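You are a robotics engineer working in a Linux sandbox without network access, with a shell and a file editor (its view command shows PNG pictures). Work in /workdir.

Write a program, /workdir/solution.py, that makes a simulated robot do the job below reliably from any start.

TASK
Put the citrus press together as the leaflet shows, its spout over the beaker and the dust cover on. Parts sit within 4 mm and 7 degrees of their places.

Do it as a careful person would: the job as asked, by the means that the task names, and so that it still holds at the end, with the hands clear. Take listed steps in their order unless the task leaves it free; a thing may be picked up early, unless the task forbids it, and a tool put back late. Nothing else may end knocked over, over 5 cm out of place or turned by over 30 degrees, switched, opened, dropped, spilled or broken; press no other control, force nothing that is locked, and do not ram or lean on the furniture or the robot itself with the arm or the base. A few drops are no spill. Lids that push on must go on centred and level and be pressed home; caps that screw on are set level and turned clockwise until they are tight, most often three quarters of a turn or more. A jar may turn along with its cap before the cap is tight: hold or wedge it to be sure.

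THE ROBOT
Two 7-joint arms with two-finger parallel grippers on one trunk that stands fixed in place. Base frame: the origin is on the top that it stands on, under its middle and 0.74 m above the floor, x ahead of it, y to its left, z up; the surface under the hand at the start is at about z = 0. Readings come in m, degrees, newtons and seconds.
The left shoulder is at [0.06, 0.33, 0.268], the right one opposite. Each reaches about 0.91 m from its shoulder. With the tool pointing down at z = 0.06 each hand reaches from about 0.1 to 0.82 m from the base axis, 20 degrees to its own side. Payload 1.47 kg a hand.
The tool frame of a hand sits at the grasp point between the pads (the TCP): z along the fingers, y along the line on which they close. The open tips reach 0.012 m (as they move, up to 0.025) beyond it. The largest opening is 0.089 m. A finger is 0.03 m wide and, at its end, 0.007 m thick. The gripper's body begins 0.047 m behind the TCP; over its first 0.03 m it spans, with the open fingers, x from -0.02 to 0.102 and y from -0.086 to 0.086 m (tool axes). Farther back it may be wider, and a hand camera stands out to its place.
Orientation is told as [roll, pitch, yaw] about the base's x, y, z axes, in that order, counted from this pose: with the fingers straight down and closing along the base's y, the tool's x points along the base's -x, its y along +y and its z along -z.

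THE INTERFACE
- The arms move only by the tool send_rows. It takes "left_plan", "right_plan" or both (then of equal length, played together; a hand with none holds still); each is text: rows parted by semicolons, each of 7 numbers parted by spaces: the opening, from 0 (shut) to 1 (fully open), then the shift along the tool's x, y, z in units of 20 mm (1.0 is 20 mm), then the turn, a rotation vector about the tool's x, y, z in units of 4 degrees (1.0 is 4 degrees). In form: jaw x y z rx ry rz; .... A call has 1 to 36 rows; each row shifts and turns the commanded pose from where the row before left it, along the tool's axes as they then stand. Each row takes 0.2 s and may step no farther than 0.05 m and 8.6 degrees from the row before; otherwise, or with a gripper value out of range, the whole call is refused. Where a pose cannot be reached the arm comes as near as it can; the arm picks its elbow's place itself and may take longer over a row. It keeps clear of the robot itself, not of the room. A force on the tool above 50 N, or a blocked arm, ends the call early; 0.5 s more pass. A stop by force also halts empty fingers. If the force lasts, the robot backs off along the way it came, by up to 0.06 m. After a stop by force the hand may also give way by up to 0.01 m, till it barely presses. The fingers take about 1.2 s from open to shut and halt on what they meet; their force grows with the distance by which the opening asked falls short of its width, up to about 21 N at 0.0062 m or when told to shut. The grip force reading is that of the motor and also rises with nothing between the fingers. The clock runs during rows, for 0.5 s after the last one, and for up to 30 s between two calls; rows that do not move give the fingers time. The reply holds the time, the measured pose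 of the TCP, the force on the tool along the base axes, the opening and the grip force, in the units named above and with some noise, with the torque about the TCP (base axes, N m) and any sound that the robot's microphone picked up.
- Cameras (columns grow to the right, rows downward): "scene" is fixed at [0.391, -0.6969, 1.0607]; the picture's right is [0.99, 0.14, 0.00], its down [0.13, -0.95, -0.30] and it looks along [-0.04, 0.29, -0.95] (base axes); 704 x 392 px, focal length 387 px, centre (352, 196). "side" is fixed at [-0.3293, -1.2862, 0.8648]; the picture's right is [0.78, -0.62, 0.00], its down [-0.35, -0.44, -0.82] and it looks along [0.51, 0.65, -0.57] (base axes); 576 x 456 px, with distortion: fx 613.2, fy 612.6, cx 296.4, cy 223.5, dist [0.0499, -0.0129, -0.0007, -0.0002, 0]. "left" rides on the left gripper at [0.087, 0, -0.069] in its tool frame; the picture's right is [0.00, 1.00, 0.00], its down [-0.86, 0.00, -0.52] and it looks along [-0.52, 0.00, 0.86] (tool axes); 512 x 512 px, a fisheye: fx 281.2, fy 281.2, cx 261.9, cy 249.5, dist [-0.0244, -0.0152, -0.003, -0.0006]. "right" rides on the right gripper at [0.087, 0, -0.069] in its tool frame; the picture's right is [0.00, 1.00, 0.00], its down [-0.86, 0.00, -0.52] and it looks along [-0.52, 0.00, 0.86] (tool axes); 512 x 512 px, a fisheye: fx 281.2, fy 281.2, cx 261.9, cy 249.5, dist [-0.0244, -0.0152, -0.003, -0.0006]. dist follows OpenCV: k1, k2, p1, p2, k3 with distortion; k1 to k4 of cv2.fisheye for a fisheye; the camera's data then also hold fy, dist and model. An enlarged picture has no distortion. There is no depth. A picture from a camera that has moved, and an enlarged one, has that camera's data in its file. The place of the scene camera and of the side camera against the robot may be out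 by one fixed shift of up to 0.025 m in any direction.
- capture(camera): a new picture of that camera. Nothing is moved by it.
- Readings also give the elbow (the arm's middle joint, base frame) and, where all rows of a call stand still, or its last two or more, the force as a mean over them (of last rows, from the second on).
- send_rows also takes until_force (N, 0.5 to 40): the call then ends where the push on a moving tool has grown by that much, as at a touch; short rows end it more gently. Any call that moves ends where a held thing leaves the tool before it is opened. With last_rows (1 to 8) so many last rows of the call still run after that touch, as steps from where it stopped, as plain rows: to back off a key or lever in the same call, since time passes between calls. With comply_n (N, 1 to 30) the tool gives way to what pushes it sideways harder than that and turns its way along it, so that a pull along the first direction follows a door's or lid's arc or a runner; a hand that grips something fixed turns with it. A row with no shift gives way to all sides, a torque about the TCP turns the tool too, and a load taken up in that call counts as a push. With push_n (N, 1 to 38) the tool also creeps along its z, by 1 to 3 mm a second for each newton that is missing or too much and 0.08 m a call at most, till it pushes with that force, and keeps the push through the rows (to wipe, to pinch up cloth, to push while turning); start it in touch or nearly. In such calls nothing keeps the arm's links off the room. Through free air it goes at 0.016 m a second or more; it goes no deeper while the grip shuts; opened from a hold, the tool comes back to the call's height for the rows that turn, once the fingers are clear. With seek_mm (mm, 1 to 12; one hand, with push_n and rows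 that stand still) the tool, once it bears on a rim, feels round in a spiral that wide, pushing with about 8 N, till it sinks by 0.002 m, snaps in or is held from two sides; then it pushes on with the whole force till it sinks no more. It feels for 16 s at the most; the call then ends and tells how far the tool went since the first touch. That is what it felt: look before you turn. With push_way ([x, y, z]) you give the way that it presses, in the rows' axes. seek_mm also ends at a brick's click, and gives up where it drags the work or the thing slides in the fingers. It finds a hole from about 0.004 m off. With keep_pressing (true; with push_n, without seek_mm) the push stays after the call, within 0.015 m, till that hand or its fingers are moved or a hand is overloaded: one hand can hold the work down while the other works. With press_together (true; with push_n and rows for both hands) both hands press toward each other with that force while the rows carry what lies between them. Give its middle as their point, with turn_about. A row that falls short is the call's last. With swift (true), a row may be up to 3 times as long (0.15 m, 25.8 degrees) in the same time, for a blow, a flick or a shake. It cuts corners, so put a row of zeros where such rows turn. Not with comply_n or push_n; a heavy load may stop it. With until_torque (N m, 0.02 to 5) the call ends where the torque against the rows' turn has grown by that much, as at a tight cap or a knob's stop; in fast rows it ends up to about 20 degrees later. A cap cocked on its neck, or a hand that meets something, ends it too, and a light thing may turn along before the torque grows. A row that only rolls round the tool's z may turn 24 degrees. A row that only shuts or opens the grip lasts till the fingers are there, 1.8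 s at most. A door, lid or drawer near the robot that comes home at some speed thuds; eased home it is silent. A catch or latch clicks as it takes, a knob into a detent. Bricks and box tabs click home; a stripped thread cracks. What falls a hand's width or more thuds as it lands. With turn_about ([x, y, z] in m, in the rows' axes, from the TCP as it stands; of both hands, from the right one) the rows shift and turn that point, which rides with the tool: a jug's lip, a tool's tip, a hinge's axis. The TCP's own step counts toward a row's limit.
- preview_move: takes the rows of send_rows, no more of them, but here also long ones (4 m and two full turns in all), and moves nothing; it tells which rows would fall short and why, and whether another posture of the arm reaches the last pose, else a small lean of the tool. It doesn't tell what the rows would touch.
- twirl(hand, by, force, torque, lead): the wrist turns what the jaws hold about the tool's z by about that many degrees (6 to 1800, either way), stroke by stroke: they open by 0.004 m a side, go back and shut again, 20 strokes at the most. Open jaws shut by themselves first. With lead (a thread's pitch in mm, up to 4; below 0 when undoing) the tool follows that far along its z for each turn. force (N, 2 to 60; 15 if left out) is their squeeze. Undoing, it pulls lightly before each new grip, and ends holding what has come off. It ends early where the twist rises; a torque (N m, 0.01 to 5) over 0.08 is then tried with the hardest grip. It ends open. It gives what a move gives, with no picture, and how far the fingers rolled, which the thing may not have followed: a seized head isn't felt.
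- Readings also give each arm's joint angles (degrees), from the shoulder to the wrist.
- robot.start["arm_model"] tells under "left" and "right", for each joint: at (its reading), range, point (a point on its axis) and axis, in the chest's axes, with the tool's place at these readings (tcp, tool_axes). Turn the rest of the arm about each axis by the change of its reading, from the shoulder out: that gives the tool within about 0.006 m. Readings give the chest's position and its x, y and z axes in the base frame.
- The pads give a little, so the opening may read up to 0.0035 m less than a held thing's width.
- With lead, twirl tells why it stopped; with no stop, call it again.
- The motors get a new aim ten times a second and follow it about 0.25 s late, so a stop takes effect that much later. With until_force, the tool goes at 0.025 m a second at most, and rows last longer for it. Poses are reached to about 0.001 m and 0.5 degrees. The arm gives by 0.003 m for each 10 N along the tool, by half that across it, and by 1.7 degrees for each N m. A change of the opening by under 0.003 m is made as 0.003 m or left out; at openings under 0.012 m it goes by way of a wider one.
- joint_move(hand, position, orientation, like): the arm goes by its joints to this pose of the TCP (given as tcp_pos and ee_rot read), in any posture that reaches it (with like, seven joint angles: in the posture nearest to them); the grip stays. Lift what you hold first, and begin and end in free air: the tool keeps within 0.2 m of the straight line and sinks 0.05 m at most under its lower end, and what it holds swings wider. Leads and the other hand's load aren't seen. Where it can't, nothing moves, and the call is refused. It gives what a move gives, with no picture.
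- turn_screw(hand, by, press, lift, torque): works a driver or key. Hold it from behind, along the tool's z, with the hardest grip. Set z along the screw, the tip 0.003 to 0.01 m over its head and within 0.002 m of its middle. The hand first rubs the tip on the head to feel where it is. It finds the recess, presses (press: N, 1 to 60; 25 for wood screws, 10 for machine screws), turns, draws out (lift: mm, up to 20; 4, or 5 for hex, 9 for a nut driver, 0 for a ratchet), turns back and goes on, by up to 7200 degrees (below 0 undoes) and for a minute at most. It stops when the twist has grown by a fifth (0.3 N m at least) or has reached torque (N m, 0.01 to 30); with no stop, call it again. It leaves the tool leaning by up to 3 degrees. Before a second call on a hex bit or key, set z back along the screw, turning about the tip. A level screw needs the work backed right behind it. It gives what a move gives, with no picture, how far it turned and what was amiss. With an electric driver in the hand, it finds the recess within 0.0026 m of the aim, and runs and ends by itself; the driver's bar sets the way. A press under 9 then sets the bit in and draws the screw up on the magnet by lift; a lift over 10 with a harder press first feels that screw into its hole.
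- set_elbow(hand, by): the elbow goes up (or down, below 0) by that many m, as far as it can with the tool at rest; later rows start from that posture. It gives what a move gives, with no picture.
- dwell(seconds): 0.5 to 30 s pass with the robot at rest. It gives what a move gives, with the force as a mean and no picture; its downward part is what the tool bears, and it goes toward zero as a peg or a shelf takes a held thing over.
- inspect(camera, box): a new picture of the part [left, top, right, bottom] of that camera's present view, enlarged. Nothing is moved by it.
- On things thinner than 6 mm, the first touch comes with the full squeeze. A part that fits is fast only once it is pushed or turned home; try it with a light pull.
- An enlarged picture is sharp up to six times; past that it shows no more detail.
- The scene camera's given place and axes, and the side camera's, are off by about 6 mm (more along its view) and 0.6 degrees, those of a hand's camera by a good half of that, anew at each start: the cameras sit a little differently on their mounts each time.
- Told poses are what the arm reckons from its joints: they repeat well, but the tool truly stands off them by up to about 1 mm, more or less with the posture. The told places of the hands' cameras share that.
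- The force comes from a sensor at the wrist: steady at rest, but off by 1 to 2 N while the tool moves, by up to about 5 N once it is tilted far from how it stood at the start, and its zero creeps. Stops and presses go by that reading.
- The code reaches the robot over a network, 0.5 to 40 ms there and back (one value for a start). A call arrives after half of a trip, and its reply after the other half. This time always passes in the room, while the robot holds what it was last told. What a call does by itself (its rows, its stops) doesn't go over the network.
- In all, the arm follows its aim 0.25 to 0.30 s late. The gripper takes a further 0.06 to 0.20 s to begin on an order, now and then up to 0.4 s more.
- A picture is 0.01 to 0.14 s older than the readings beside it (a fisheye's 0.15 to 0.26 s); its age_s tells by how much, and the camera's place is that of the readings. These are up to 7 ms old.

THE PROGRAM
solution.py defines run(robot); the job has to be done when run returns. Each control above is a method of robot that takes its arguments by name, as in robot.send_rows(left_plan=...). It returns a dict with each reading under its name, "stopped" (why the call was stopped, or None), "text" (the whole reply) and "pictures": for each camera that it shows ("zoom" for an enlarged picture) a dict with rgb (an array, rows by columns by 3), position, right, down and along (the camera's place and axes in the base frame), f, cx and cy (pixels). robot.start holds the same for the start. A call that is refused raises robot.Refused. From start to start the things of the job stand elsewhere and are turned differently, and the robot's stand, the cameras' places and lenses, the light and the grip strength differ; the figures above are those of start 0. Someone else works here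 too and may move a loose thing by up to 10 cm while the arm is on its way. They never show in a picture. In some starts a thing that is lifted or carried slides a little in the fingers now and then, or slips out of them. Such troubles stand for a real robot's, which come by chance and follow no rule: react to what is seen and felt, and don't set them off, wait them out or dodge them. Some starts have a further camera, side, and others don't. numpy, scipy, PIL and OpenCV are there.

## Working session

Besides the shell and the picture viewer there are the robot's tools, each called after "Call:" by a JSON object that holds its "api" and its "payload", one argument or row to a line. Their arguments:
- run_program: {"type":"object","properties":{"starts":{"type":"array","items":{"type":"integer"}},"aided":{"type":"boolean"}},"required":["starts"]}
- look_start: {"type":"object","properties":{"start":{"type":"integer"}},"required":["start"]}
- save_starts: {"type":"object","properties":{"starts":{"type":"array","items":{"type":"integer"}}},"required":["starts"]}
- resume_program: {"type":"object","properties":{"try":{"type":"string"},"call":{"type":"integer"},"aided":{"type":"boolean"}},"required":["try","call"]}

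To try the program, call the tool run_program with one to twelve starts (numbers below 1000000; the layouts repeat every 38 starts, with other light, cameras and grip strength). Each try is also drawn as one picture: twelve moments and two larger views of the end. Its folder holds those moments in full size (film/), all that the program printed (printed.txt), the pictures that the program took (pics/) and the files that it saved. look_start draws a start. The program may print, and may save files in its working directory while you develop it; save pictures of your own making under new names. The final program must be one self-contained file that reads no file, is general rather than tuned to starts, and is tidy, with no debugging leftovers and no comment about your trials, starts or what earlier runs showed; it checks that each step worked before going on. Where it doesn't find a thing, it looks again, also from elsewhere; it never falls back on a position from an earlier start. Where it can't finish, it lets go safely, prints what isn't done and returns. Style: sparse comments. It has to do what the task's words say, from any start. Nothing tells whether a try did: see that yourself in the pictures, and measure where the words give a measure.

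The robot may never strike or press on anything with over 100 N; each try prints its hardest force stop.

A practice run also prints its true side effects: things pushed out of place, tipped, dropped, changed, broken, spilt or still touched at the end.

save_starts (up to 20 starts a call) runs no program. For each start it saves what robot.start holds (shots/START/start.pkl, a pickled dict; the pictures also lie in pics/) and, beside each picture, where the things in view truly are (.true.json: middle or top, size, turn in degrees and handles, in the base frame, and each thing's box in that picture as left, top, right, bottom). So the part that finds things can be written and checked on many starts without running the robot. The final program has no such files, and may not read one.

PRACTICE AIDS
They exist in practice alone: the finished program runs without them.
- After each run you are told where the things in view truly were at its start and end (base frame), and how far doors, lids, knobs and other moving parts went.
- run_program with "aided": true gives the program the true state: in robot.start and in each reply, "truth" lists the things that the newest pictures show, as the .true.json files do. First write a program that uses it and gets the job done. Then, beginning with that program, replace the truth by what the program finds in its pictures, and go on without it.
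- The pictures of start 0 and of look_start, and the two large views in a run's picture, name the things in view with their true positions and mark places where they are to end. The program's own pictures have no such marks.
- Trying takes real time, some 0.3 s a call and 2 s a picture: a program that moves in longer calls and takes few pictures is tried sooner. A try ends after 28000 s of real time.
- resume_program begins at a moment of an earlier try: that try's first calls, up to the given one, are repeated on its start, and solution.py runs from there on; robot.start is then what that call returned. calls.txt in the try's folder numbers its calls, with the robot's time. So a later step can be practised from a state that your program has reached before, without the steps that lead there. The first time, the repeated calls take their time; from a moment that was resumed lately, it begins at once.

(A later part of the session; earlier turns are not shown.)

Call:
{"api": "run_program", "payload": {
  "starts": [39,40,41,43,45,46,47,48],
  "aided": true
}}

```text
start 39: the program ran to its end; ended at 685 s after 391 calls; force stops 0; side effects: none; picture: runs/019_start39/film.png
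truly, at the start (base frame, m): citrus press base middle [0.388, 0.099, 0.057], turned -96.0 degrees; drip dish middle [0.255, 0.222, 0.01], turned -92.0 degrees; juice beaker middle [0.096, -0.081, 0.033], turned -68.0 degrees; drive spindle middle [0.268, -0.244, 0.027], turned 83.0 degrees; spouted juice bowl middle [0.508, 0.265, 0.023], turned -82.0 degrees; pulp strainer middle [0.217, 0.367, 0.015], turned -126.0 degrees; pulp paddle middle [0.38, -0.254, 0.006], turned -173.0 degrees; small reamer cone middle [0.309, -0.121, 0.019], turned -18.0 degrees; large reamer cone middle [0.151, 0.076, 0.024], turned -92.0 degrees; dust cover middle [0.445, -0.1, 0.043], turned -94.0 degrees; leaflet middle [0.64, -0.148, 0.133], turned -90.0 degrees
truly, at the end (base frame, m): citrus press base middle [0.388, 0.099, 0.057], turned -96.0 degrees; drip dish middle [0.326, 0.105, 0.016], turned -25.0 degrees; juice beaker middle [0.327, 0.105, 0.043], turned 9.0 degrees; drive spindle middle [0.428, 0.094, 0.129], turned 173.0 degrees; spouted juice bowl middle [0.409, 0.096, 0.118], turned -96.0 degrees; pulp strainer middle [0.429, 0.094, 0.141], turned 152.0 degrees; pulp paddle middle [0.428, 0.095, 0.14], turned -96.0 degrees; small reamer cone middle [0.428, 0.095, 0.165], turned -7.0 degrees; large reamer cone middle [0.428, 0.095, 0.173], turned -112.0 degrees; dust cover middle [0.428, 0.095, 0.183], turned -69.0 degrees; leaflet middle [0.64, -0.148, 0.133], turned -90.0 degrees
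truly, parts that move: brown mailer right front ear turns from 90 (shut) to 0 (open) degrees: -0 at the start, -0 to -0 on the way, -0 at the end; brown mailer front wall turns from 90 (shut) to 0 (open) degrees: 0 at the start, 0 to 0 on the way, 0 at the end; brown mailer right wall top turns from 90 (shut) to 0 (open) degrees: 0 at the start, 0 to 0 on the way, 0 at the end; brown mailer right outer wall turns from 90 (shut) to 0 (open) degrees: -0 at the start, -0 to -0 on the way, -0 at the end; brown mailer right inner wall turns from 90 (shut) to 0 (open) degrees: 0 at the start, 0 to 0 on the way, 0 at the end; brown mailer left back ear turns from 90 (shut) to 0 (open) degrees: 0 at the start, 0 to 0 on the way, 0 at the end; brown mailer left lid wing turns from 90 (shut) to 0 (open) degrees: 0 at the start, 0 to 0 on the way, 0 at the end; brown mailer left outer wall turns from 90 (shut) to 0 (open) degrees: -0 at the start, -0 to -0 on the way, -0 at the end

start 40: the program ran to its end; ended at 571 s after 329 calls; force stops 0; side effects: none; picture: runs/019_start40/film.png
truly, at the start (base frame, m): citrus press base middle [0.578, 0.079, 0.057], turned 92.0 degrees; drip dish middle [0.191, -0.018, 0.01], turned -39.0 degrees; juice beaker middle [0.29, -0.403, 0.033], turned 142.0 degrees; drive spindle middle [0.25, 0.148, 0.027], turned 0.0 degrees; spouted juice bowl middle [0.486, 0.28, 0.023], turned -60.0 degrees; pulp strainer middle [0.126, 0.198, 0.015], turned -104.0 degrees; pulp paddle middle [0.275, -0.193, 0.006], turned 58.0 degrees; small reamer cone middle [0.37, -0.236, 0.019], turned 99.0 degrees; large reamer cone middle [0.137, -0.234, 0.024], turned 16.0 degrees; dust cover middle [0.395, -0.118, 0.043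], turned -85.0 degrees; leaflet middle [0.621, -0.325, 0.133], turned -90.0 degrees; paprika pot middle [0.335, 0.43, 0.043], turned -82.0 degrees; oregano pot middle [0.425, 0.43, 0.043], turned -85.0 degrees
truly, at the end (base frame, m): citrus press base middle [0.578, 0.079, 0.057], turned 92.0 degrees; drip dish middle [0.64, 0.081, 0.016], turned -113.0 degrees; juice beaker middle [0.641, 0.081, 0.043], turned 99.0 degrees; drive spindle middle [0.538, 0.077, 0.129], turned -88.0 degrees; spouted juice bowl middle [0.557, 0.077, 0.118], turned 92.0 degrees; pulp strainer middle [0.539, 0.076, 0.141], turned -160.0 degrees; pulp paddle middle [0.538, 0.078, 0.14], turned 92.0 degrees; small reamer cone middle [0.538, 0.077, 0.165], turned -179.0 degrees; large reamer cone middle [0.539, 0.078, 0.173], turned -58.0 degrees; dust cover middle [0.539, 0.077, 0.183], turned -54.0 degrees; brown mailer front wall middle [0.02, -0.8, 0.002], turned to 0.0 degrees (shut 90.0, open 0.0); brown mailer right front ear middle [0.021, -0.909, 0.002], turned to -0.0 degrees (shut 90.0, open 0.0); brown mailer left front ear middle [0.021, -0.691, 0.002], turned to -0.0 degrees (shut 90.0, open 0.0); brown mailer middle [0.104, -0.8, 0.002], turned -90.0 degrees
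truly, parts that move: brown mailer front wall turns from 90 (shut) to 0 (open) degrees: 0 at the start, 0 to 0 on the way, 0 at the end; brown mailer left front ear turns from 90 (shut) to 0 (open) degrees: -0 at the start, -0 to -0 on the way, -0 at the end; brown mailer left back ear turns from 90 (shut) to 0 (open) degrees: 0 at the start, 0 to 0 on the way, 0 at the end; brown mailer left inner wall turns from 90 (shut) to 0 (open) degrees: 0 at the start, 0 to 0 on the way, 0 at the end; brown mailer left lid wing turns from 90 (shut) to 0 (open) degrees: 0 at the start, 0 to 0 on the way, 0 at the end; brown mailer left wall top turns from 90 (shut) to 0 (open) degrees: 0 at the start, 0 to 0 on the way, 0 at the end; brown mailer left outer wall turns from 90 (shut) to 0 (open) degrees: -0 at the start, -0 to -0 on the way, -0 at the end; brown mailer right front ear turns from 90 (shut) to 0 (open) degrees: -0 at the start, -0 to -0 on the way, -0 at the end

start 41: the program ran to its end; ended at 776 s after 475 calls; force stops 0; side effects: none; picture: runs/019_start41/film.png
truly, at the start (base frame, m): citrus press base middle [0.383, 0.033, 0.057], turned -98.0 degrees; drip dish middle [0.166, 0.156, 0.01], turned -23.0 degrees; juice beaker middle [0.416, -0.315, 0.033], turned 0.0 degrees; drive spindle middle [0.48, -0.275, 0.027], turned -7.0 degrees; spouted juice bowl middle [0.484, 0.235, 0.023], turned 25.0 degrees; pulp strainer middle [0.217, 0.291, 0.015], turned 15.0 degrees; pulp paddle middle [0.187, -0.049, 0.006], turned -70.0 degrees; small reamer cone middle [0.142, -0.21, 0.019], turned 175.0 degrees; large reamer cone middle [0.271, -0.229, 0.024], turned 120.0 degrees; dust cover middle [0.39, -0.13, 0.043],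 turned -87.0 degrees; leaflet middle [0.622, -0.228, 0.133], turned -94.0 degrees; paprika pot middle [0.335, 0.43, 0.043], turned -82.0 degrees; oregano pot middle [0.425, 0.43, 0.043], turned -85.0 degrees
truly, at the end (base frame, m): citrus press base middle [0.383, 0.033, 0.057], turned -98.0 degrees; drip dish middle [0.322, 0.042, 0.016], turned -49.0 degrees; juice beaker middle [0.323, 0.042, 0.043], turned -23.0 degrees; drive spindle middle [0.423, 0.028, 0.129], turned -8.0 degrees; spouted juice bowl middle [0.404, 0.03, 0.118], turned -99.0 degrees; pulp strainer middle [0.424, 0.027, 0.141], turned -8.0 degrees; pulp paddle middle [0.423, 0.027, 0.14], turned -98.0 degrees; small reamer cone middle [0.423, 0.027, 0.165], turned 174.0 degrees; large reamer cone middle [0.423, 0.027, 0.173], turned 108.0 degrees; dust cover middle [0.423, 0.027, 0.183], turned -35.0 degrees; brown mailer front wall middle [0.02, -0.8, 0.002], turned to 0.0 degrees (shut 90.0, open 0.0); brown mailer right front ear middle [0.021, -0.909, 0.002], turned to -0.0 degrees (shut 90.0, open 0.0); brown mailer left front ear middle [0.021, -0.691, 0.002], turned to -0.0 degrees (shut 90.0, open 0.0); leaflet middle [0.622, -0.228, 0.133], turned -94.0 degrees; brown mailer middle [0.103, -0.8, 0.002], turned -90.0 degrees
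truly, parts that move: brown mailer front wall turns from 90 (shut) to 0 (open) degrees: 0 at the start, 0 to 0 on the way, 0 at the end; brown mailer right front ear turns from 90 (shut) to 0 (open) degrees: -0 at the start, -0 to -0 on the way, -0 at the end; brown mailer left front ear turns from 90 (shut) to 0 (open) degrees: -0 at the start, -0 to -0 on the way, -0 at the end; brown mailer left back ear turns from 90 (shut) to 0 (open) degrees: 0 at the start, 0 to 0 on the way, 0 at the end; brown mailer left inner wall turns from 90 (shut) to 0 (open) degrees: 0 at the start, 0 to 0 on the way, 0 at the end; brown mailer left lid wing turns from 90 (shut) to 0 (open) degrees: 0 at the start, 0 to 0 on the way, 0 at the end; brown mailer left wall top turns from 90 (shut) to 0 (open) degrees: 0 at the start, 0 to 0 on the way, 0 at the end; brown mailer left outer wall turns from 90 (shut) to 0 (open) degrees: -0 at the start, -0 to -0 on the way, -0 at the end

start 43: the program ran to its end; ended at 607 s after 367 calls; force stops 0; side effects: none; picture: runs/019_start43/film.png
truly, at the start (base frame, m): citrus press base middle [0.361, 0.139, 0.057], turned 122.0 degrees; drip dish middle [0.169, 0.078, 0.01], turned 178.0 degrees; juice beaker middle [0.303, -0.099, 0.033], turned 169.0 degrees; drive spindle middle [0.208, 0.313, 0.027], turned 98.0 degrees; spouted juice bowl middle [0.5, 0.361, 0.023], turned 78.0 degrees; pulp strainer middle [0.295, 0.357, 0.015], turned -92.0 degrees; pulp paddle middle [0.355, -0.315, 0.006], turned 179.0 degrees; small reamer cone middle [0.197, -0.026, 0.019], turned -58.0 degrees; large reamer cone middle [0.254, -0.218, 0.024], turned -19.0 degrees; dust cover middle [0.435, -0.099, 0.043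], turned -64.0 degrees; leaflet middle [0.634, -0.17, 0.133], turned -90.0 degrees; oregano pot middle [0.425, 0.53, 0.043], turned -85.0 degrees; paprika pot middle [0.335, 0.53, 0.043], turned -82.0 degrees
truly, at the end (base frame, m): citrus press base middle [0.361, 0.139, 0.057], turned 122.0 degrees; drip dish middle [0.414, 0.171, 0.016], turned -73.0 degrees; juice beaker middle [0.415, 0.171, 0.043], turned -146.0 degrees; drive spindle middle [0.327, 0.118, 0.129], turned 31.0 degrees; spouted juice bowl middle [0.344, 0.128, 0.118], turned 122.0 degrees; pulp strainer middle [0.326, 0.118, 0.141], turned -74.0 degrees; pulp paddle middle [0.327, 0.119, 0.14], turned -58.0 degrees; small reamer cone middle [0.327, 0.118, 0.165], turned -58.0 degrees; large reamer cone middle [0.327, 0.118, 0.173], turned 12.0 degrees; dust cover middle [0.326, 0.118, 0.183], turned -68.0 degrees; brown mailer right front ear middle [0.021, -0.809, 0.002], turned to -0.0 degrees (shut 90.0, open 0.0); brown mailer front wall middle [0.02, -0.7, 0.002], turned to 0.0 degrees (shut 90.0, open 0.0); brown mailer right wall top middle [0.104, -0.851, 0.002], turned to 0.0 degrees (shut 90.0, open 0.0); brown mailer right outer wall middle [0.104, -0.818, 0.002], turned to -0.0 degrees (shut 90.0, open 0.0)
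truly, parts that move: brown mailer front wall turns from 90 (shut) to 0 (open) degrees: 0 at the start, 0 to 0 on the way, 0 at the end; brown mailer right outer wall turns from 90 (shut) to 0 (open) degrees: -0 at the start, -0 to -0 on the way, -0 at the end; brown mailer left back ear turns from 90 (shut) to 0 (open) degrees: 0 at the start, 0 to 0 on the way, 0 at the end; brown mailer left lid wing turns from 90 (shut) to 0 (open) degrees: 0 at the start, 0 to 0 on the way, 0 at the end; brown mailer left inner wall turns from 90 (shut) to 0 (open) degrees: 0 at the start, 0 to 0 on the way, 0 at the end; brown mailer back wall turns from 90 (shut) to 0 (open) degrees: -0 at the start, -0 to -0 on the way, -0 at the end; brown mailer lid turns from 90 (shut) to 0 (open) degrees: -0 at the start, -0 to -0 on the way, -0 at the end; brown mailer left outer wall turns from 90 (shut) to 0 (open) degrees: -0 at the start, -0 to -0 on the way, -0 at the end

start 45: the program ran to its end; ended at 491 s after 305 calls; force stops 0; side effects: none; picture: runs/019_start45/film.png
truly, at the start (base frame, m): citrus press base middle [0.452, 0.056, 0.057], turned -100.0 degrees; drip dish middle [0.158, 0.08, 0.01], turned 165.0 degrees; juice beaker middle [0.417, -0.341, 0.033], turned -157.0 degrees; drive spindle middle [0.224, -0.087, 0.027], turned 135.0 degrees; spouted juice bowl middle [0.432, 0.274, 0.023], turned -157.0 degrees; pulp strainer middle [0.224, 0.267, 0.015], turned -87.0 degrees; pulp paddle middle [0.213, -0.241, 0.006], turned 158.0 degrees; small reamer cone middle [0.258, 0.057, 0.019], turned 105.0 degrees; large reamer cone middle [0.125, -0.026, 0.024], turned 38.0 degrees; dust cover middle [0.424, -0.128, 0.043],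 turned -83.0 degrees; leaflet middle [0.627, -0.252, 0.133], turned -87.0 degrees; paprika pot middle [0.335, 0.43, 0.043], turned -82.0 degrees; oregano pot middle [0.425, 0.43, 0.043], turned -85.0 degrees
truly, at the end (base frame, m): citrus press base middle [0.452, 0.056, 0.057], turned -100.0 degrees; drip dish middle [0.391, 0.067, 0.016], turned -129.0 degrees; juice beaker middle [0.391, 0.067, 0.043], turned -152.0 degrees; drive spindle middle [0.491, 0.05, 0.129], turned 171.0 degrees; spouted juice bowl middle [0.472, 0.052, 0.118], turned -98.0 degrees; pulp strainer middle [0.492, 0.05, 0.141], turned -126.0 degrees; pulp paddle middle [0.491, 0.05, 0.14], turned 80.0 degrees; small reamer cone middle [0.491, 0.049, 0.165], turned 81.0 degrees; large reamer cone middle [0.491, 0.049, 0.173], turned 23.0 degrees; dust cover middle [0.492, 0.049, 0.183], turned -86.0 degrees; brown mailer front wall middle [0.02, -0.8, 0.002], turned to 0.0 degrees (shut 90.0, open 0.0); brown mailer right front ear middle [0.021, -0.909, 0.002], turned to -0.0 degrees (shut 90.0, open 0.0); brown mailer left front ear middle [0.021, -0.691, 0.002], turned to -0.0 degrees (shut 90.0, open 0.0); leaflet middle [0.627, -0.252, 0.133], turned -87.0 degrees; brown mailer middle [0.103, -0.8, 0.002], turned -90.0 degrees
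truly, parts that move: brown mailer front wall turns from 90 (shut) to 0 (open) degrees: 0 at the start, 0 to 0 on the way, 0 at the end; brown mailer left front ear turns from 90 (shut) to 0 (open) degrees: -0 at the start, -0 to -0 on the way, -0 at the end; brown mailer left back ear turns from 90 (shut) to 0 (open) degrees: 0 at the start, 0 to 0 on the way, 0 at the end; brown mailer left inner wall turns from 90 (shut) to 0 (open) degrees: 0 at the start, 0 to 0 on the way, 0 at the end; brown mailer left lid wing turns from 90 (shut) to 0 (open) degrees: 0 at the start, 0 to 0 on the way, 0 at the end; brown mailer left wall top turns from 90 (shut) to 0 (open) degrees: 0 at the start, 0 to 0 on the way, 0 at the end; brown mailer left outer wall turns from 90 (shut) to 0 (open) degrees: -0 at the start, -0 to -0 on the way, -0 at the end; brown mailer right front ear turns from 90 (shut) to 0 (open) degrees: -0 at the start, -0 to -0 on the way, -0 at the end

start 46: the program ran to its end; ended at 506 s after 303 calls; force stops 0; side effects: none; picture: runs/019_start46/film.png
truly, at the start (base frame, m): citrus press base middle [0.174, 0.009, 0.057], turned 177.0 degrees; drip dish middle [0.155, 0.217, 0.01], turned 48.0 degrees; juice beaker middle [0.395, -0.013, 0.033], turned -160.0 degrees; drive spindle middle [0.363, -0.419, 0.027], turned 116.0 degrees; spouted juice bowl middle [0.496, 0.145, 0.023], turned 11.0 degrees; pulp strainer middle [0.324, 0.265, 0.015], turned -80.0 degrees; pulp paddle middle [0.315, 0.032, 0.006], turned 73.0 degrees; small reamer cone middle [0.175, -0.174, 0.019], turned 20.0 degrees; large reamer cone middle [0.233, -0.269, 0.024], turned -118.0 degrees; dust cover middle [0.372, -0.193, 0.043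], turned -91.0 degrees; leaflet middle [0.636, -0.312, 0.133], turned -91.0 degrees; oregano pot middle [0.425, 0.43, 0.043], turned -85.0 degrees; paprika pot middle [0.335, 0.43, 0.043], turned -82.0 degrees; turmeric pot middle [0.44, 0.515, 0.043], turned -102.0 degrees; pepper pot middle [0.35, 0.515, 0.043], turned -76.0 degrees
truly, at the end (base frame, m): citrus press base middle [0.174, 0.009, 0.057], turned 177.0 degrees; drip dish middle [0.178, 0.072, 0.016], turned 105.0 degrees; juice beaker middle [0.179, 0.073, 0.043], turned -118.0 degrees; drive spindle middle [0.172, -0.031, 0.129], turned 177.0 degrees; spouted juice bowl middle [0.173, -0.013, 0.118], turned 176.0 degrees; pulp strainer middle [0.173, -0.032, 0.141], turned -52.0 degrees; pulp paddle middle [0.172, -0.03, 0.14], turned -3.0 degrees; small reamer cone middle [0.172, -0.031, 0.165], turned 1.0 degrees; large reamer cone middle [0.173, -0.032, 0.173], turned -166.0 degrees; dust cover middle [0.173, -0.031, 0.183], turned -93.0 degrees; brown mailer front wall middle [0.02, -0.8, 0.002], turned to 0.0 degrees (shut 90.0, open 0.0); brown mailer right front ear middle [0.021, -0.909, 0.002], turned to -0.0 degrees (shut 90.0, open 0.0); brown mailer left front ear middle [0.021, -0.691, 0.002], turned to -0.0 degrees (shut 90.0, open 0.0); brown mailer middle [0.104, -0.8, 0.002], turned -90.0 degrees
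truly, parts that move: brown mailer front wall turns from 90 (shut) to 0 (open) degrees: 0 at the start, 0 to 0 on the way, 0 at the end; brown mailer left front ear turns from 90 (shut) to 0 (open) degrees: -0 at the start, -0 to -0 on the way, -0 at the end; brown mailer left back ear turns from 90 (shut) to 0 (open) degrees: 0 at the start, 0 to 0 on the way, 0 at the end; brown mailer left inner wall turns from 90 (shut) to 0 (open) degrees: 0 at the start, 0 to 0 on the way, 0 at the end; brown mailer left lid wing turns from 90 (shut) to 0 (open) degrees: 0 at the start, 0 to 0 on the way, 0 at the end; brown mailer left wall top turns from 90 (shut) to 0 (open) degrees: 0 at the start, 0 to 0 on the way, 0 at the end; brown mailer left outer wall turns from 90 (shut) to 0 (open) degrees: -0 at the start, -0 to -0 on the way, -0 at the end; brown mailer right front ear turns from 90 (shut) to 0 (open) degrees: -0 at the start, -0 to -0 on the way, -0 at the end

start 47: the program ran to its end; ended at 523 s after 324 calls; force stops 0; side effects: none; picture: runs/019_start47/film.png
truly, at the start (base frame, m): citrus press base middle [0.394, -0.014, 0.057], turned -89.0 degrees; drip dish middle [0.186, 0.052, 0.01], turned -70.0 degrees; juice beaker middle [0.267, -0.192, 0.033], turned -79.0 degrees; drive spindle middle [0.363, -0.369, 0.027], turned 13.0 degrees; spouted juice bowl middle [0.475, 0.195, 0.023], turned 1.0 degrees; pulp strainer middle [0.184, 0.192, 0.015], turned -29.0 degrees; pulp paddle middle [0.105, -0.153, 0.006], turned -163.0 degrees; small reamer cone middle [0.339, -0.309, 0.019], turned -65.0 degrees; large reamer cone middle [0.436, -0.296, 0.024], turned 24.0 degrees; dust cover middle [0.419, -0.155,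 0.043], turned -89.0 degrees; brown mailer left lid wing middle [0.269, -0.701, 0.002], turned to 0.0 degrees (shut 90.0, open 0.0); terracotta sample middle [0.23, -0.6, 0.008], turned -85.0 degrees; brown mailer left back ear middle [0.186, -0.691, 0.002], turned to 0.0 degrees (shut 90.0, open 0.0); brown mailer lid middle [0.269, -0.8, 0.002], turned to -0.0 degrees (shut 90.0, open 0.0); brown mailer tuck flap middle [0.347, -0.8, 0.002], turned to -0.0 degrees (shut 90.0, open 0.0); brown mailer back wall middle [0.187, -0.8, 0.002], turned to -0.0 degrees (shut 90.0, open 0.0)
truly, at the end (base frame, m): citrus press base middle [0.394, -0.014, 0.057], turned -89.0 degrees; drip dish middle [0.332, -0.014, 0.016], turned 4.0 degrees; juice beaker middle [0.333, -0.013, 0.043], turned -109.0 degrees; drive spindle middle [0.434, -0.013, 0.129], turned 91.0 degrees; spouted juice bowl middle [0.415, -0.013, 0.118], turned -90.0 degrees; pulp strainer middle [0.434, -0.012, 0.141], turned -77.0 degrees; pulp paddle middle [0.435, -0.013, 0.14], turned -89.0 degrees; small reamer cone middle [0.434, -0.013, 0.165], turned 1.0 degrees; large reamer cone middle [0.434, -0.014, 0.173], turned 115.0 degrees; dust cover middle [0.435, -0.013, 0.183], turned -29.0 degrees
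truly, parts that move: brown mailer left lid wing turns from 90 (shut) to 0 (open) degrees: 0 at the start, 0 to 0 on the way, 0 at the end; brown mailer left back ear turns from 90 (shut) to 0 (open) degrees: 0 at the start, 0 to 0 on the way, 0 at the end; brown mailer lid turns from 90 (shut) to 0 (open) degrees: -0 at the start, -0 to -0 on the way, -0 at the end; brown mailer tuck flap turns from 90 (shut) to 0 (open) degrees: -0 at the start, -0 to -0 on the way, -0 at the end; brown mailer back wall turns from 90 (shut) to 0 (open) degrees: -0 at the start, -0 to -0 on the way, -0 at the end; brown mailer front wall turns from 90 (shut) to 0 (open) degrees: 0 at the start, 0 to 0 on the way, 0 at the end; brown mailer right front ear turns from 90 (shut) to 0 (open) degrees: -0 at the start, -0 to -0 on the way, -0 at the end; brown mailer left front ear turns from 90 (shut) to 0 (open) degrees: -0 at the start, -0 to -0 on the way, -0 at the end

start 48: the program ran to its end; ended at 792 s after 435 calls; force stops 0; side effects: none; picture: runs/019_start48/film.png
truly, at the start (base frame, m): citrus press base middle [0.375, -0.002, 0.057], turned -89.0 degrees; drip dish middle [0.174, 0.114, 0.01], turned -42.0 degrees; juice beaker middle [0.313, -0.344, 0.033], turned -140.0 degrees; drive spindle middle [0.29, -0.21, 0.027], turned 7.0 degrees; spouted juice bowl middle [0.608, 0.079, 0.023], turned -101.0 degrees; pulp strainer middle [0.315, 0.247, 0.015], turned 82.0 degrees; pulp paddle middle [0.091, -0.074, 0.006], turned 157.0 degrees; small reamer cone middle [0.205, -0.29, 0.019], turned 110.0 degrees; large reamer cone middle [0.192, -0.084, 0.024], turned 66.0 degrees; dust cover middle [0.43, -0.181, 0.043], turned 172.0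 degrees; leaflet middle [0.631, -0.323, 0.133], turned -89.0 degrees; paprika pot middle [0.335, 0.43, 0.043], turned -82.0 degrees; oregano pot middle [0.425, 0.43, 0.043], turned -85.0 degrees
truly, at the end (base frame, m): citrus press base middle [0.375, -0.002, 0.057], turned -89.0 degrees; drip dish middle [0.313, -0.002, 0.016], turned 33.0 degrees; juice beaker middle [0.314, -0.002, 0.043], turned -124.0 degrees; drive spindle middle [0.415, -0.001, 0.129], turned 1.0 degrees; spouted juice bowl middle [0.396, -0.002, 0.118], turned -89.0 degrees; pulp strainer middle [0.415, 0.0, 0.141], turned 51.0 degrees; pulp paddle middle [0.415, 0.0, 0.14], turned 91.0 degrees; small reamer cone middle [0.415, 0.0, 0.165], turned 91.0 degrees; large reamer cone middle [0.415, 0.001, 0.173], turned 52.0 degrees; dust cover middle [0.415, 0.001, 0.183], turned -126.0 degrees; brown mailer front wall middle [0.02, -0.8, 0.002], turned to 0.0 degrees (shut 90.0, open 0.0); brown mailer right front ear middle [0.021, -0.909, 0.002], turned to -0.0 degrees (shut 90.0, open 0.0); brown mailer left front ear middle [0.021, -0.691, 0.002], turned to -0.0 degrees (shut 90.0, open 0.0)
truly, parts that move: brown mailer front wall turns from 90 (shut) to 0 (open) degrees: 0 at the start, 0 to 0 on the way, 0 at the end; brown mailer right front ear turns from 90 (shut) to 0 (open) degrees: -0 at the start, -0 to -0 on the way, -0 at the end; brown mailer left front ear turns from 90 (shut) to 0 (open) degrees: -0 at the start, -0 to -0 on the way, -0 at the end; brown mailer left back ear turns from 90 (shut) to 0 (open) degrees: 0 at the start, 0 to 0 on the way, 0 at the end; brown mailer left inner wall turns from 90 (shut) to 0 (open) degrees: 0 at the start, 0 to 0 on the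 way, 0 at the end; brown mailer left lid wing turns from 90 (shut) to 0 (open) degrees: 0 at the start, 0 to 0 on the way, 0 at the end; brown mailer left wall top turns from 90 (shut) to 0 (open) degrees: 0 at the start, 0 to 0 on the way, 0 at the end; brown mailer left outer wall turns from 90 (shut) to 0 (open) degrees: -0 at the start, -0 to -0 on the way, -0 at the end
```

```bash
cd /workdir && python3 dev/sum.py runs/019_*
```

```text
== runs/019_start39 [388 680s] DON
   [60 111s] load dish 0.76/0.73 width 6.8 (-0.4 0.1 -2.5|0.0 0.0 0.0) ERR[0.5 -0.2 0.2]
      [81 t=146.8] send_rows STOP stopped in row 22 (right hand): the held thing left the tool; the commanded pose is now the measured one
      [81] heard thud
   [81 147s] MISHAP the right hand was stopped on its way TRUE [0.347, -0.055, 0.029] z[-0.012, 0.069] tilt 89 yaw -123.0
   [106 180s] track [0.42 0.36 0.45 0.51 0.55] [0.42 0.36 0.45 0.51 0.55] (-1.2 0.7 0.0|0.0 0.0 0.1) ERR[1.3 0.5 0.0 y0.2]
   [106 180s] spots beaker [(0.38, 0.38, -0.01, 0.04), (0.09, 0.4, -0.14, 0.21), (0.06, 0.39, 0.14, 0.22), (0.04, 0.26, 0.62, 0.03)] [0.27 0.   0.03]
   [119 220s]   fallen beaker [ 0.38 -0.01  0.03] 0.56 at [383.  -6.  29.] z0.3..57.7 tilt 89 TRUE [0.381, -0.005, 0.028] z[-0.009, 0.066] tilt 90 yaw -125.0
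   [119 220s] LOCATED beaker 0.56 at [383.  -6.  29.] z0.3..57.7 tilt 89 TRUE [0.381, -0.005, 0.028] z[-0.009, 0.066] tilt 90 yaw -125.0
   [119 220s] NOT SEATED beaker (89.1 37.9 18.3|-47.9 79.6 48.7) REL[104.2 -36.1 -9.0 y-29 t90]
   [119 220s]    after TRUE [0.381, -0.005, 0.028] z[-0.009, 0.066] tilt 90 yaw -125.0
   [119 220s] WAY beaker 10.2 right -65 57 [ 0.22 -0.03]
   [136 276s] load beaker 0.59/0.61 width 56.4 (1.0 0.9 0.9|-0.0 -0.0 0.0) ERR[1.6 6.5 7.1 tilt11]
   [251 461s] load strainer 0.56/0.58 width 5.6 (-0.7 -0.6 -4.5|-0.0 -0.0 0.0) ERR[1.1 1.8 1.0 tilt1]
  ok dish 0.6, beake 0.8, spind 0.9/-1°, bowl 0.8/0°, strai 1.5, paddl 0.3/0°, small 0.3/-1°, large 0.3, cover 0.3
== runs/019_start40 [326 566s] DON
  ok dish 0.2, beake 1.0, spind 0.6/0°, bowl 1.3/0°, strai 1.8, paddl 0.4/0°, small 0.6/-1°, large 1.1, cover 1.2
== runs/019_start41 [472 772s] DON
   [50 93s] look dish 0.04/1.00 (-3.6 -3.3 0.0|0.0 0.0 0.0) ERR[-58.2 14.3 0.0]
   [50 93s] MISHAP the dish is not where it was TRUE [0.221, 0.138, 0.01] z[0.0, 0.019] tilt 0 yaw -23.0
   [73 123s] track [0.45 0.54 0.42 0.49] [0.45 0.54 0.42 0.49] (-0.6 0.6 0.0|0.0 0.0 0.5) ERR[0.9 0.1 0.0 y-0.0]
   [73 123s] spots dish [(0.5, 0.22, 0.14, 0.01), (0.09, 0.43, 0.44, 0.05), (0.07, 0.26, 0.02, 0.12), (0.05, 0.36, 0.29, 0.2)] [0.17 0.16 0.01]
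   [86 164s]   fallen dish [0.22 0.14 0.01] 0.72 at [221. 138.   9.] z-0.6..18.6 tilt 0 TRUE [0.221, 0.138, 0.01] z[0.0, 0.019] tilt 0 yaw -23.0
   [86 164s] LOCATED dish 0.72 at [221. 138.  10.] z0.0..19.0 tilt 0 TRUE [0.221, 0.138, 0.01] z[0.0, 0.019] tilt 0 yaw -23.0
   [86 164s] NOT SEATED dish (-79.3 -114.2 -6.0|0.0 0.0 26.0) REL[-81.4 -215.0 0.0 y75 t0]
   [86 164s]    after TRUE [0.221, 0.138, 0.01] z[0.0, 0.019] tilt 0 yaw -23.0
   [252 425s] WAY small cone 4.0 right -35 40 [ 0.2  -0.06]
      [320 t=532.6] send_rows STOP stopped in row 5 (left hand): the held thing left the tool; the commanded pose is now the measured one
   [320 533s] MISHAP the left hand was stopped on its way TRUE [0.269, -0.23, 0.024] z[0.0, 0.048] tilt 0 yaw 121.0
   [324 538s] load large cone 0.33/0.59 width 29.6 (-0.2 -0.6 -22.7|-0.0 -0.0 0.0) ERR[-0.5 1.4 14.6]
   [351 575s] track [0.5  0.38 0.51 0.46] [0.5  0.38 0.51 0.46] (-0.4 -0.1 0.0|0.0 0.0 -0.2) ERR[-0.2 -0.4 0.0 y-0.9]
   [351 575s] spots large cone [(0.54, 0.21, -0.05, 0.01), (0.09, 0.25, 0.03, 0.11), (0.07, 0.27, -0.13, 0.13), (0.06, 0.29, 0.1, 0.19)] [ 0.2  -0.06  0.02]
   [362 599s]   fallen large cone [ 0.21 -0.06  0.01] 0.57 at [211. -54.  21.] z-3.5..45.4 tilt 2 TRUE [0.211, -0.055, 0.024] z[0.0, 0.048] tilt 0 yaw 128.0
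   [362 599s] LOCATED large cone 0.57 at [212. -55.  24.] z0.0..48.0 tilt 0 TRUE [0.211, -0.055, 0.024] z[0.0, 0.048] tilt 0 yaw 128.0
   [362 599s] NOT SEATED large cone (112.4 -196.2 -149.0|0.0 0.0 170.2) REL[111.1 -198.1 0.0 y-134 t0]
   [362 599s]    after TRUE [0.211, -0.055, 0.024] z[0.0, 0.048] tilt 0 yaw 128.0
      [400 t=658.8] send_rows STOP stopped in row 5 (right hand): the held thing left the tool; the commanded pose is now the measured one
   [400 659s] MISHAP the cover slipped out of the fingers TRUE [0.386, -0.122, 0.043] z[0.0, 0.086] tilt 0 yaw -87.0
   [424 688s] track [0.53 0.46 0.52 0.4 ] [0.53 0.46 0.52 0.4 ] (-0.6 -0.5 0.0|0.0 0.0 -0.2) ERR[-0.3 -0.4 0.0 y-0.9]
   [424 688s] spots cover [(0.45, 0.39, -0.12, 0.07), (0.26, 0.36, -0.1, 0.14), (0.25, 0.35, 0.0, 0.01), (0.21, 0.39, 0.0, 0.18)] [ 0.39 -0.13  0.08]
   [435 710s]   fallen cover [ 0.39 -0.12  0.08] 0.53 at [ 385. -120.   43.] z-0.4..85.9 tilt 0 TRUE [0.386, -0.122, 0.043] z[0.0, 0.086] tilt 0 yaw -87.0
   [435 710s] LOCATED cover 0.53 at [ 385. -120.   43.] z0.0..86.0 tilt 0 TRUE [0.386, -0.122, 0.043] z[0.0, 0.086] tilt 0 yaw -87.0
   [435 710s] NOT SEATED cover (150.4 -15.0 -140.0|0.0 0.0 99.4) REL[153.1 -15.5 0.0 y11 t0]
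   [435 710s]    after TRUE [0.386, -0.122, 0.043] z[0.0, 0.086] tilt 0 yaw -87.0
  ok dish 0.5, beake 1.4, spind 0.7/0°, bowl 0.4/-1°, strai 1.4, paddl 0.6/0°, small 0.6/2°, large 0.6, cover 0.6
== runs/019_start43 [364 602s] DON
      [57 t=104.5] send_rows STOP stopped in row 4 (right hand): the held thing left the tool; the commanded pose is now the measured one
   [57 104s] MISHAP the dish slipped out of the fingers TRUE [0.171, 0.076, 0.01] z[0.0, 0.019] tilt 0 yaw 176.0
   [81 135s] track [0.48 0.51 0.51 0.44] [0.48 0.51 0.51 0.44] (-0.3 0.1 0.0|0.0 0.0 0.1) ERR[-0.7 0.2 0.0 y-0.0]
   [81 135s] spots dish [(0.54, 0.17, 0.08, 0.01), (0.06, 0.26, -0.07, 0.18), (0.06, 0.43, 0.53, 0.05), (0.03, 0.35, 0.3, 0.23)] [0.17 0.08 0.01]
   [111 197s]   fallen dish [0.17 0.08 0.01] 0.73 at [170.  76.   9.] z-0.8..18.5 tilt 0 TRUE [0.171, 0.076, 0.01] z[0.0, 0.019] tilt 0 yaw 176.0
   [111 197s] LOCATED dish 0.73 at [171.  76.  10.] z0.0..19.0 tilt 0 TRUE [0.171, 0.076, 0.01] z[0.0, 0.019] tilt 0 yaw 176.0
   [111 197s] NOT SEATED dish (45.7 257.5 -6.0|0.0 0.0 21.7) REL[47.3 154.5 0.0 y54 t0]
   [111 197s]    after TRUE [0.171, 0.076, 0.01] z[0.0, 0.019] tilt 0 yaw 176.0
   [130 230s] load dish 0.70/0.79 width 7.0 (1.2 -0.8 -3.6|0.0 0.0 0.0) ERR[-0.4 -0.1 0.3]
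   [181 305s] pushed spindle {} short 0.0 [-3.7  2.6 10.7] ERR[-0.7 -0.3 0.0 y-0.6] 
   [229 381s] load strainer 0.62/0.57 width 5.6 (-0.3 0.0 -5.6|0.0 -0.0 0.0) ERR[-0.7 0.2 0.9 tilt1]
  ok dish 0.9, beake 1.7, spind 0.2/-1°, bowl 0.9/0°, strai 1.1, paddl 1.3/0°, small 0.2/0°, large 0.2, cover 1.1
== runs/019_start45 [302 487s] DON
   [84 146s] load beaker 0.44/0.59 width 55.6 (0.5 -0.2 0.1|0.0 -0.4 0.0) ERR[0.1 0.5 0.3]
   [111 185s] pushed spindle {} short -0.2 [-2.3 -2.1  6.9] ERR[-0.4 0.2 -0.2 y-0.0] 
   [134 219s] load bowl 0.67/0.70 width 26.8 (0.2 0.2 -4.3|-0.0 0.0 6.7) ERR[-1.0 0.9 1.9 y-0.2 tilt1]
  ok dish 0.2, beake 0.2, spind 1.1/1°, bowl 0.6/2°, strai 1.1, paddl 1.1/0°, small 0.4/1°, large 0.4, cover 0.6
== runs/019_start46 [300 501s] DON
  ok dish 1.3, beake 2.7, spind 0.1/0°, bowl 1.0/-1°, strai 1.5, paddl 0.9/0°, small 0.1/4°, large 1.5, cover 1.1
== runs/019_start47 [321 519s] DON
   [178 293s] load strainer 0.54/0.58 width 5.5 (-0.4 -0.3 -8.4|0.0 0.0 -0.0) ERR[-0.2 0.2 0.2 tilt1]
  ok dish 1.1, beake 2.3, spind 0.3/0°, bowl 0.3/-1°, strai 1.3, paddl 1.0/0°, small 0.3/0°, large 0.7, cover 1.0
== runs/019_start48 [432 788s] DON
   [84 143s] load beaker 0.45/0.55 width 56.4 (0.4 0.0 0.6|-0.0 -0.0 -0.0) ERR[-2.3 -0.9 1.2]
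   [108 178s] load spindle 0.67/0.71 width 10.0 (-0.1 0.1 0.1|0.0 0.0 0.0) ERR[-2.0 0.3 -0.2 y-0.2]
   [111 182s] pushed spindle {} short 3.1 [-0.3  2.7 -0.9] ERR[-1.2 0.2 -0.9 y0.0 tilt1] 
   [143 234s] look bowl 0.04/0.00 (-1.2 3.7 0.0|0.0 0.0 -12.0) ERR[-58.8 -32.1 0.0 y-11.6]
   [143 234s] MISHAP the bowl is not where it was TRUE [0.67, 0.112, 0.023] z[0.0, 0.045] tilt 0 yaw -102.0
   [166 267s] track [0.45 0.43 0.41 0.34] [0.45 0.43 0.41 0.34] (0.5 -0.1 0.0|0.0 0.0 0.1) ERR[-1.1 -0.3 0.0 y-0.1]
   [166 267s] spots bowl [(0.34, 0.72, 0.1, 0.02), (0.21, 0.54, 0.06, 0.2), (0.2, 0.62, -0.02, 0.15), (0.14, 0.72, 0.27, 0.09)] [0.61 0.08 0.02]
   [179 301s]   fallen bowl [0.7  0.1  0.01] 0.61 at [670. 112.  24.] z2.5..44.8 tilt 0 TRUE [0.67, 0.112, 0.023] z[0.0, 0.045] tilt 0 yaw -102.0
   [179 301s] LOCATED bowl 0.61 at [670. 112.  24.] z3.0..45.0 tilt 0 TRUE [0.67, 0.112, 0.023] z[0.0, 0.045] tilt 0 yaw -102.0
   [179 301s] NOT SEATED bowl (-105.1 275.6 -95.0|0.0 0.0 -12.9) REL[-104.6 275.5 0.0 y-13 t0]
   [179 301s]    after TRUE [0.67, 0.112, 0.023] z[0.0, 0.045] tilt 0 yaw -102.0
   [179 301s] WAY bowl 5.4 left -24 29 [0.52 0.2 ]
   [268 489s] load paddle 0.71/0.74 width 25.6 (1.3 1.1 -1.3|-0.0 -0.0 -2.8) ERR[-1.5 2.4 1.6 y-2.7 tilt3]
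   [271 494s] pushed paddle {} short 21.1 [-0.6  0.1  7.2] ERR[-1.8 2.6 1.1 y-2.4 tilt3] 
   [273 512s] pushed paddle {'seek_mm': 3} short 20.8 [ 1.  -0.1  8.8] ERR[-1.5 2.3 0.8 y-2.8 tilt3] 
   [278 519s] load paddle 0.66/0.74 width 26.0 (0.2 0.2 -0.4|-0.0 -0.0 0.8) ERR[-2.2 2.7 0.3 y-2.1 tilt2]
   [281 524s] pushed paddle {} short 19.6 [-1.3  1.   8. ] ERR[-2.3 2.5 0.6 y-2.4 tilt2] 
   [283 543s] pushed paddle {'seek_mm': 3} short -2.4 [-1.  -2.4  8.5] ERR[-1.4 1.8 -2.4 y-3.6 tilt1] 
   [308 588s] load small cone 0.72/0.71 width 39.6 (-0.3 -0.1 -0.0|-0.0 0.0 0.0) ERR[-2.6 0.2 -0.4]
      [356 t=658.9] send_rows STOP stopped in row 6 (right hand): the held thing left the tool; the commanded pose is now the measured one
      [356] heard thud
   [356 659s] MISHAP the cover slipped out of the fingers TRUE [0.419, -0.137, 0.043] z[0.0, 0.086] tilt 0 yaw 173.0
   [380 690s] track [0.49 0.35 0.49 0.46] [0.49 0.35 0.49 0.46] (0.1 0.4 0.0|0.0 0.0 -0.1) ERR[-1.4 -0.8 0.0 y-0.2]
   [380 690s] spots cover [(0.39, 0.42, -0.14, 0.09), (0.19, 0.35, -0.04, 0.02), (0.19, 0.46, -0.04, 0.12), (0.18, 0.37, 0.0, 0.16)] [ 0.42 -0.17  0.08]
   [393 717s]   fallen cover [ 0.42 -0.14  0.08] 0.45 at [ 418. -137.   43.] z-0.1..86.5 tilt 0 TRUE [0.419, -0.137, 0.043] z[0.0, 0.086] tilt 0 yaw 173.0
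   [393 717s] LOCATED cover 0.45 at [ 418. -137.   43.] z0.0..86.0 tilt 0 TRUE [0.419, -0.137, 0.043] z[0.0, 0.086] tilt 0 yaw 173.0
   [393 717s] NOT SEATED cover (135.0 2.2 -140.0|0.0 0.0 88.7) REL[135.7 1.6 0.0 y-98 t0]
   [393 717s]    after TRUE [0.419, -0.137, 0.043] z[0.0, 0.086] tilt 0 yaw 173.0
  ok dish 1.1, beake 1.5, spind 0.3/0°, bowl 0.4/0°, strai 1.3, paddl 1.3/0°, small 1.3/0°, large 2.3, cover 2.3
```

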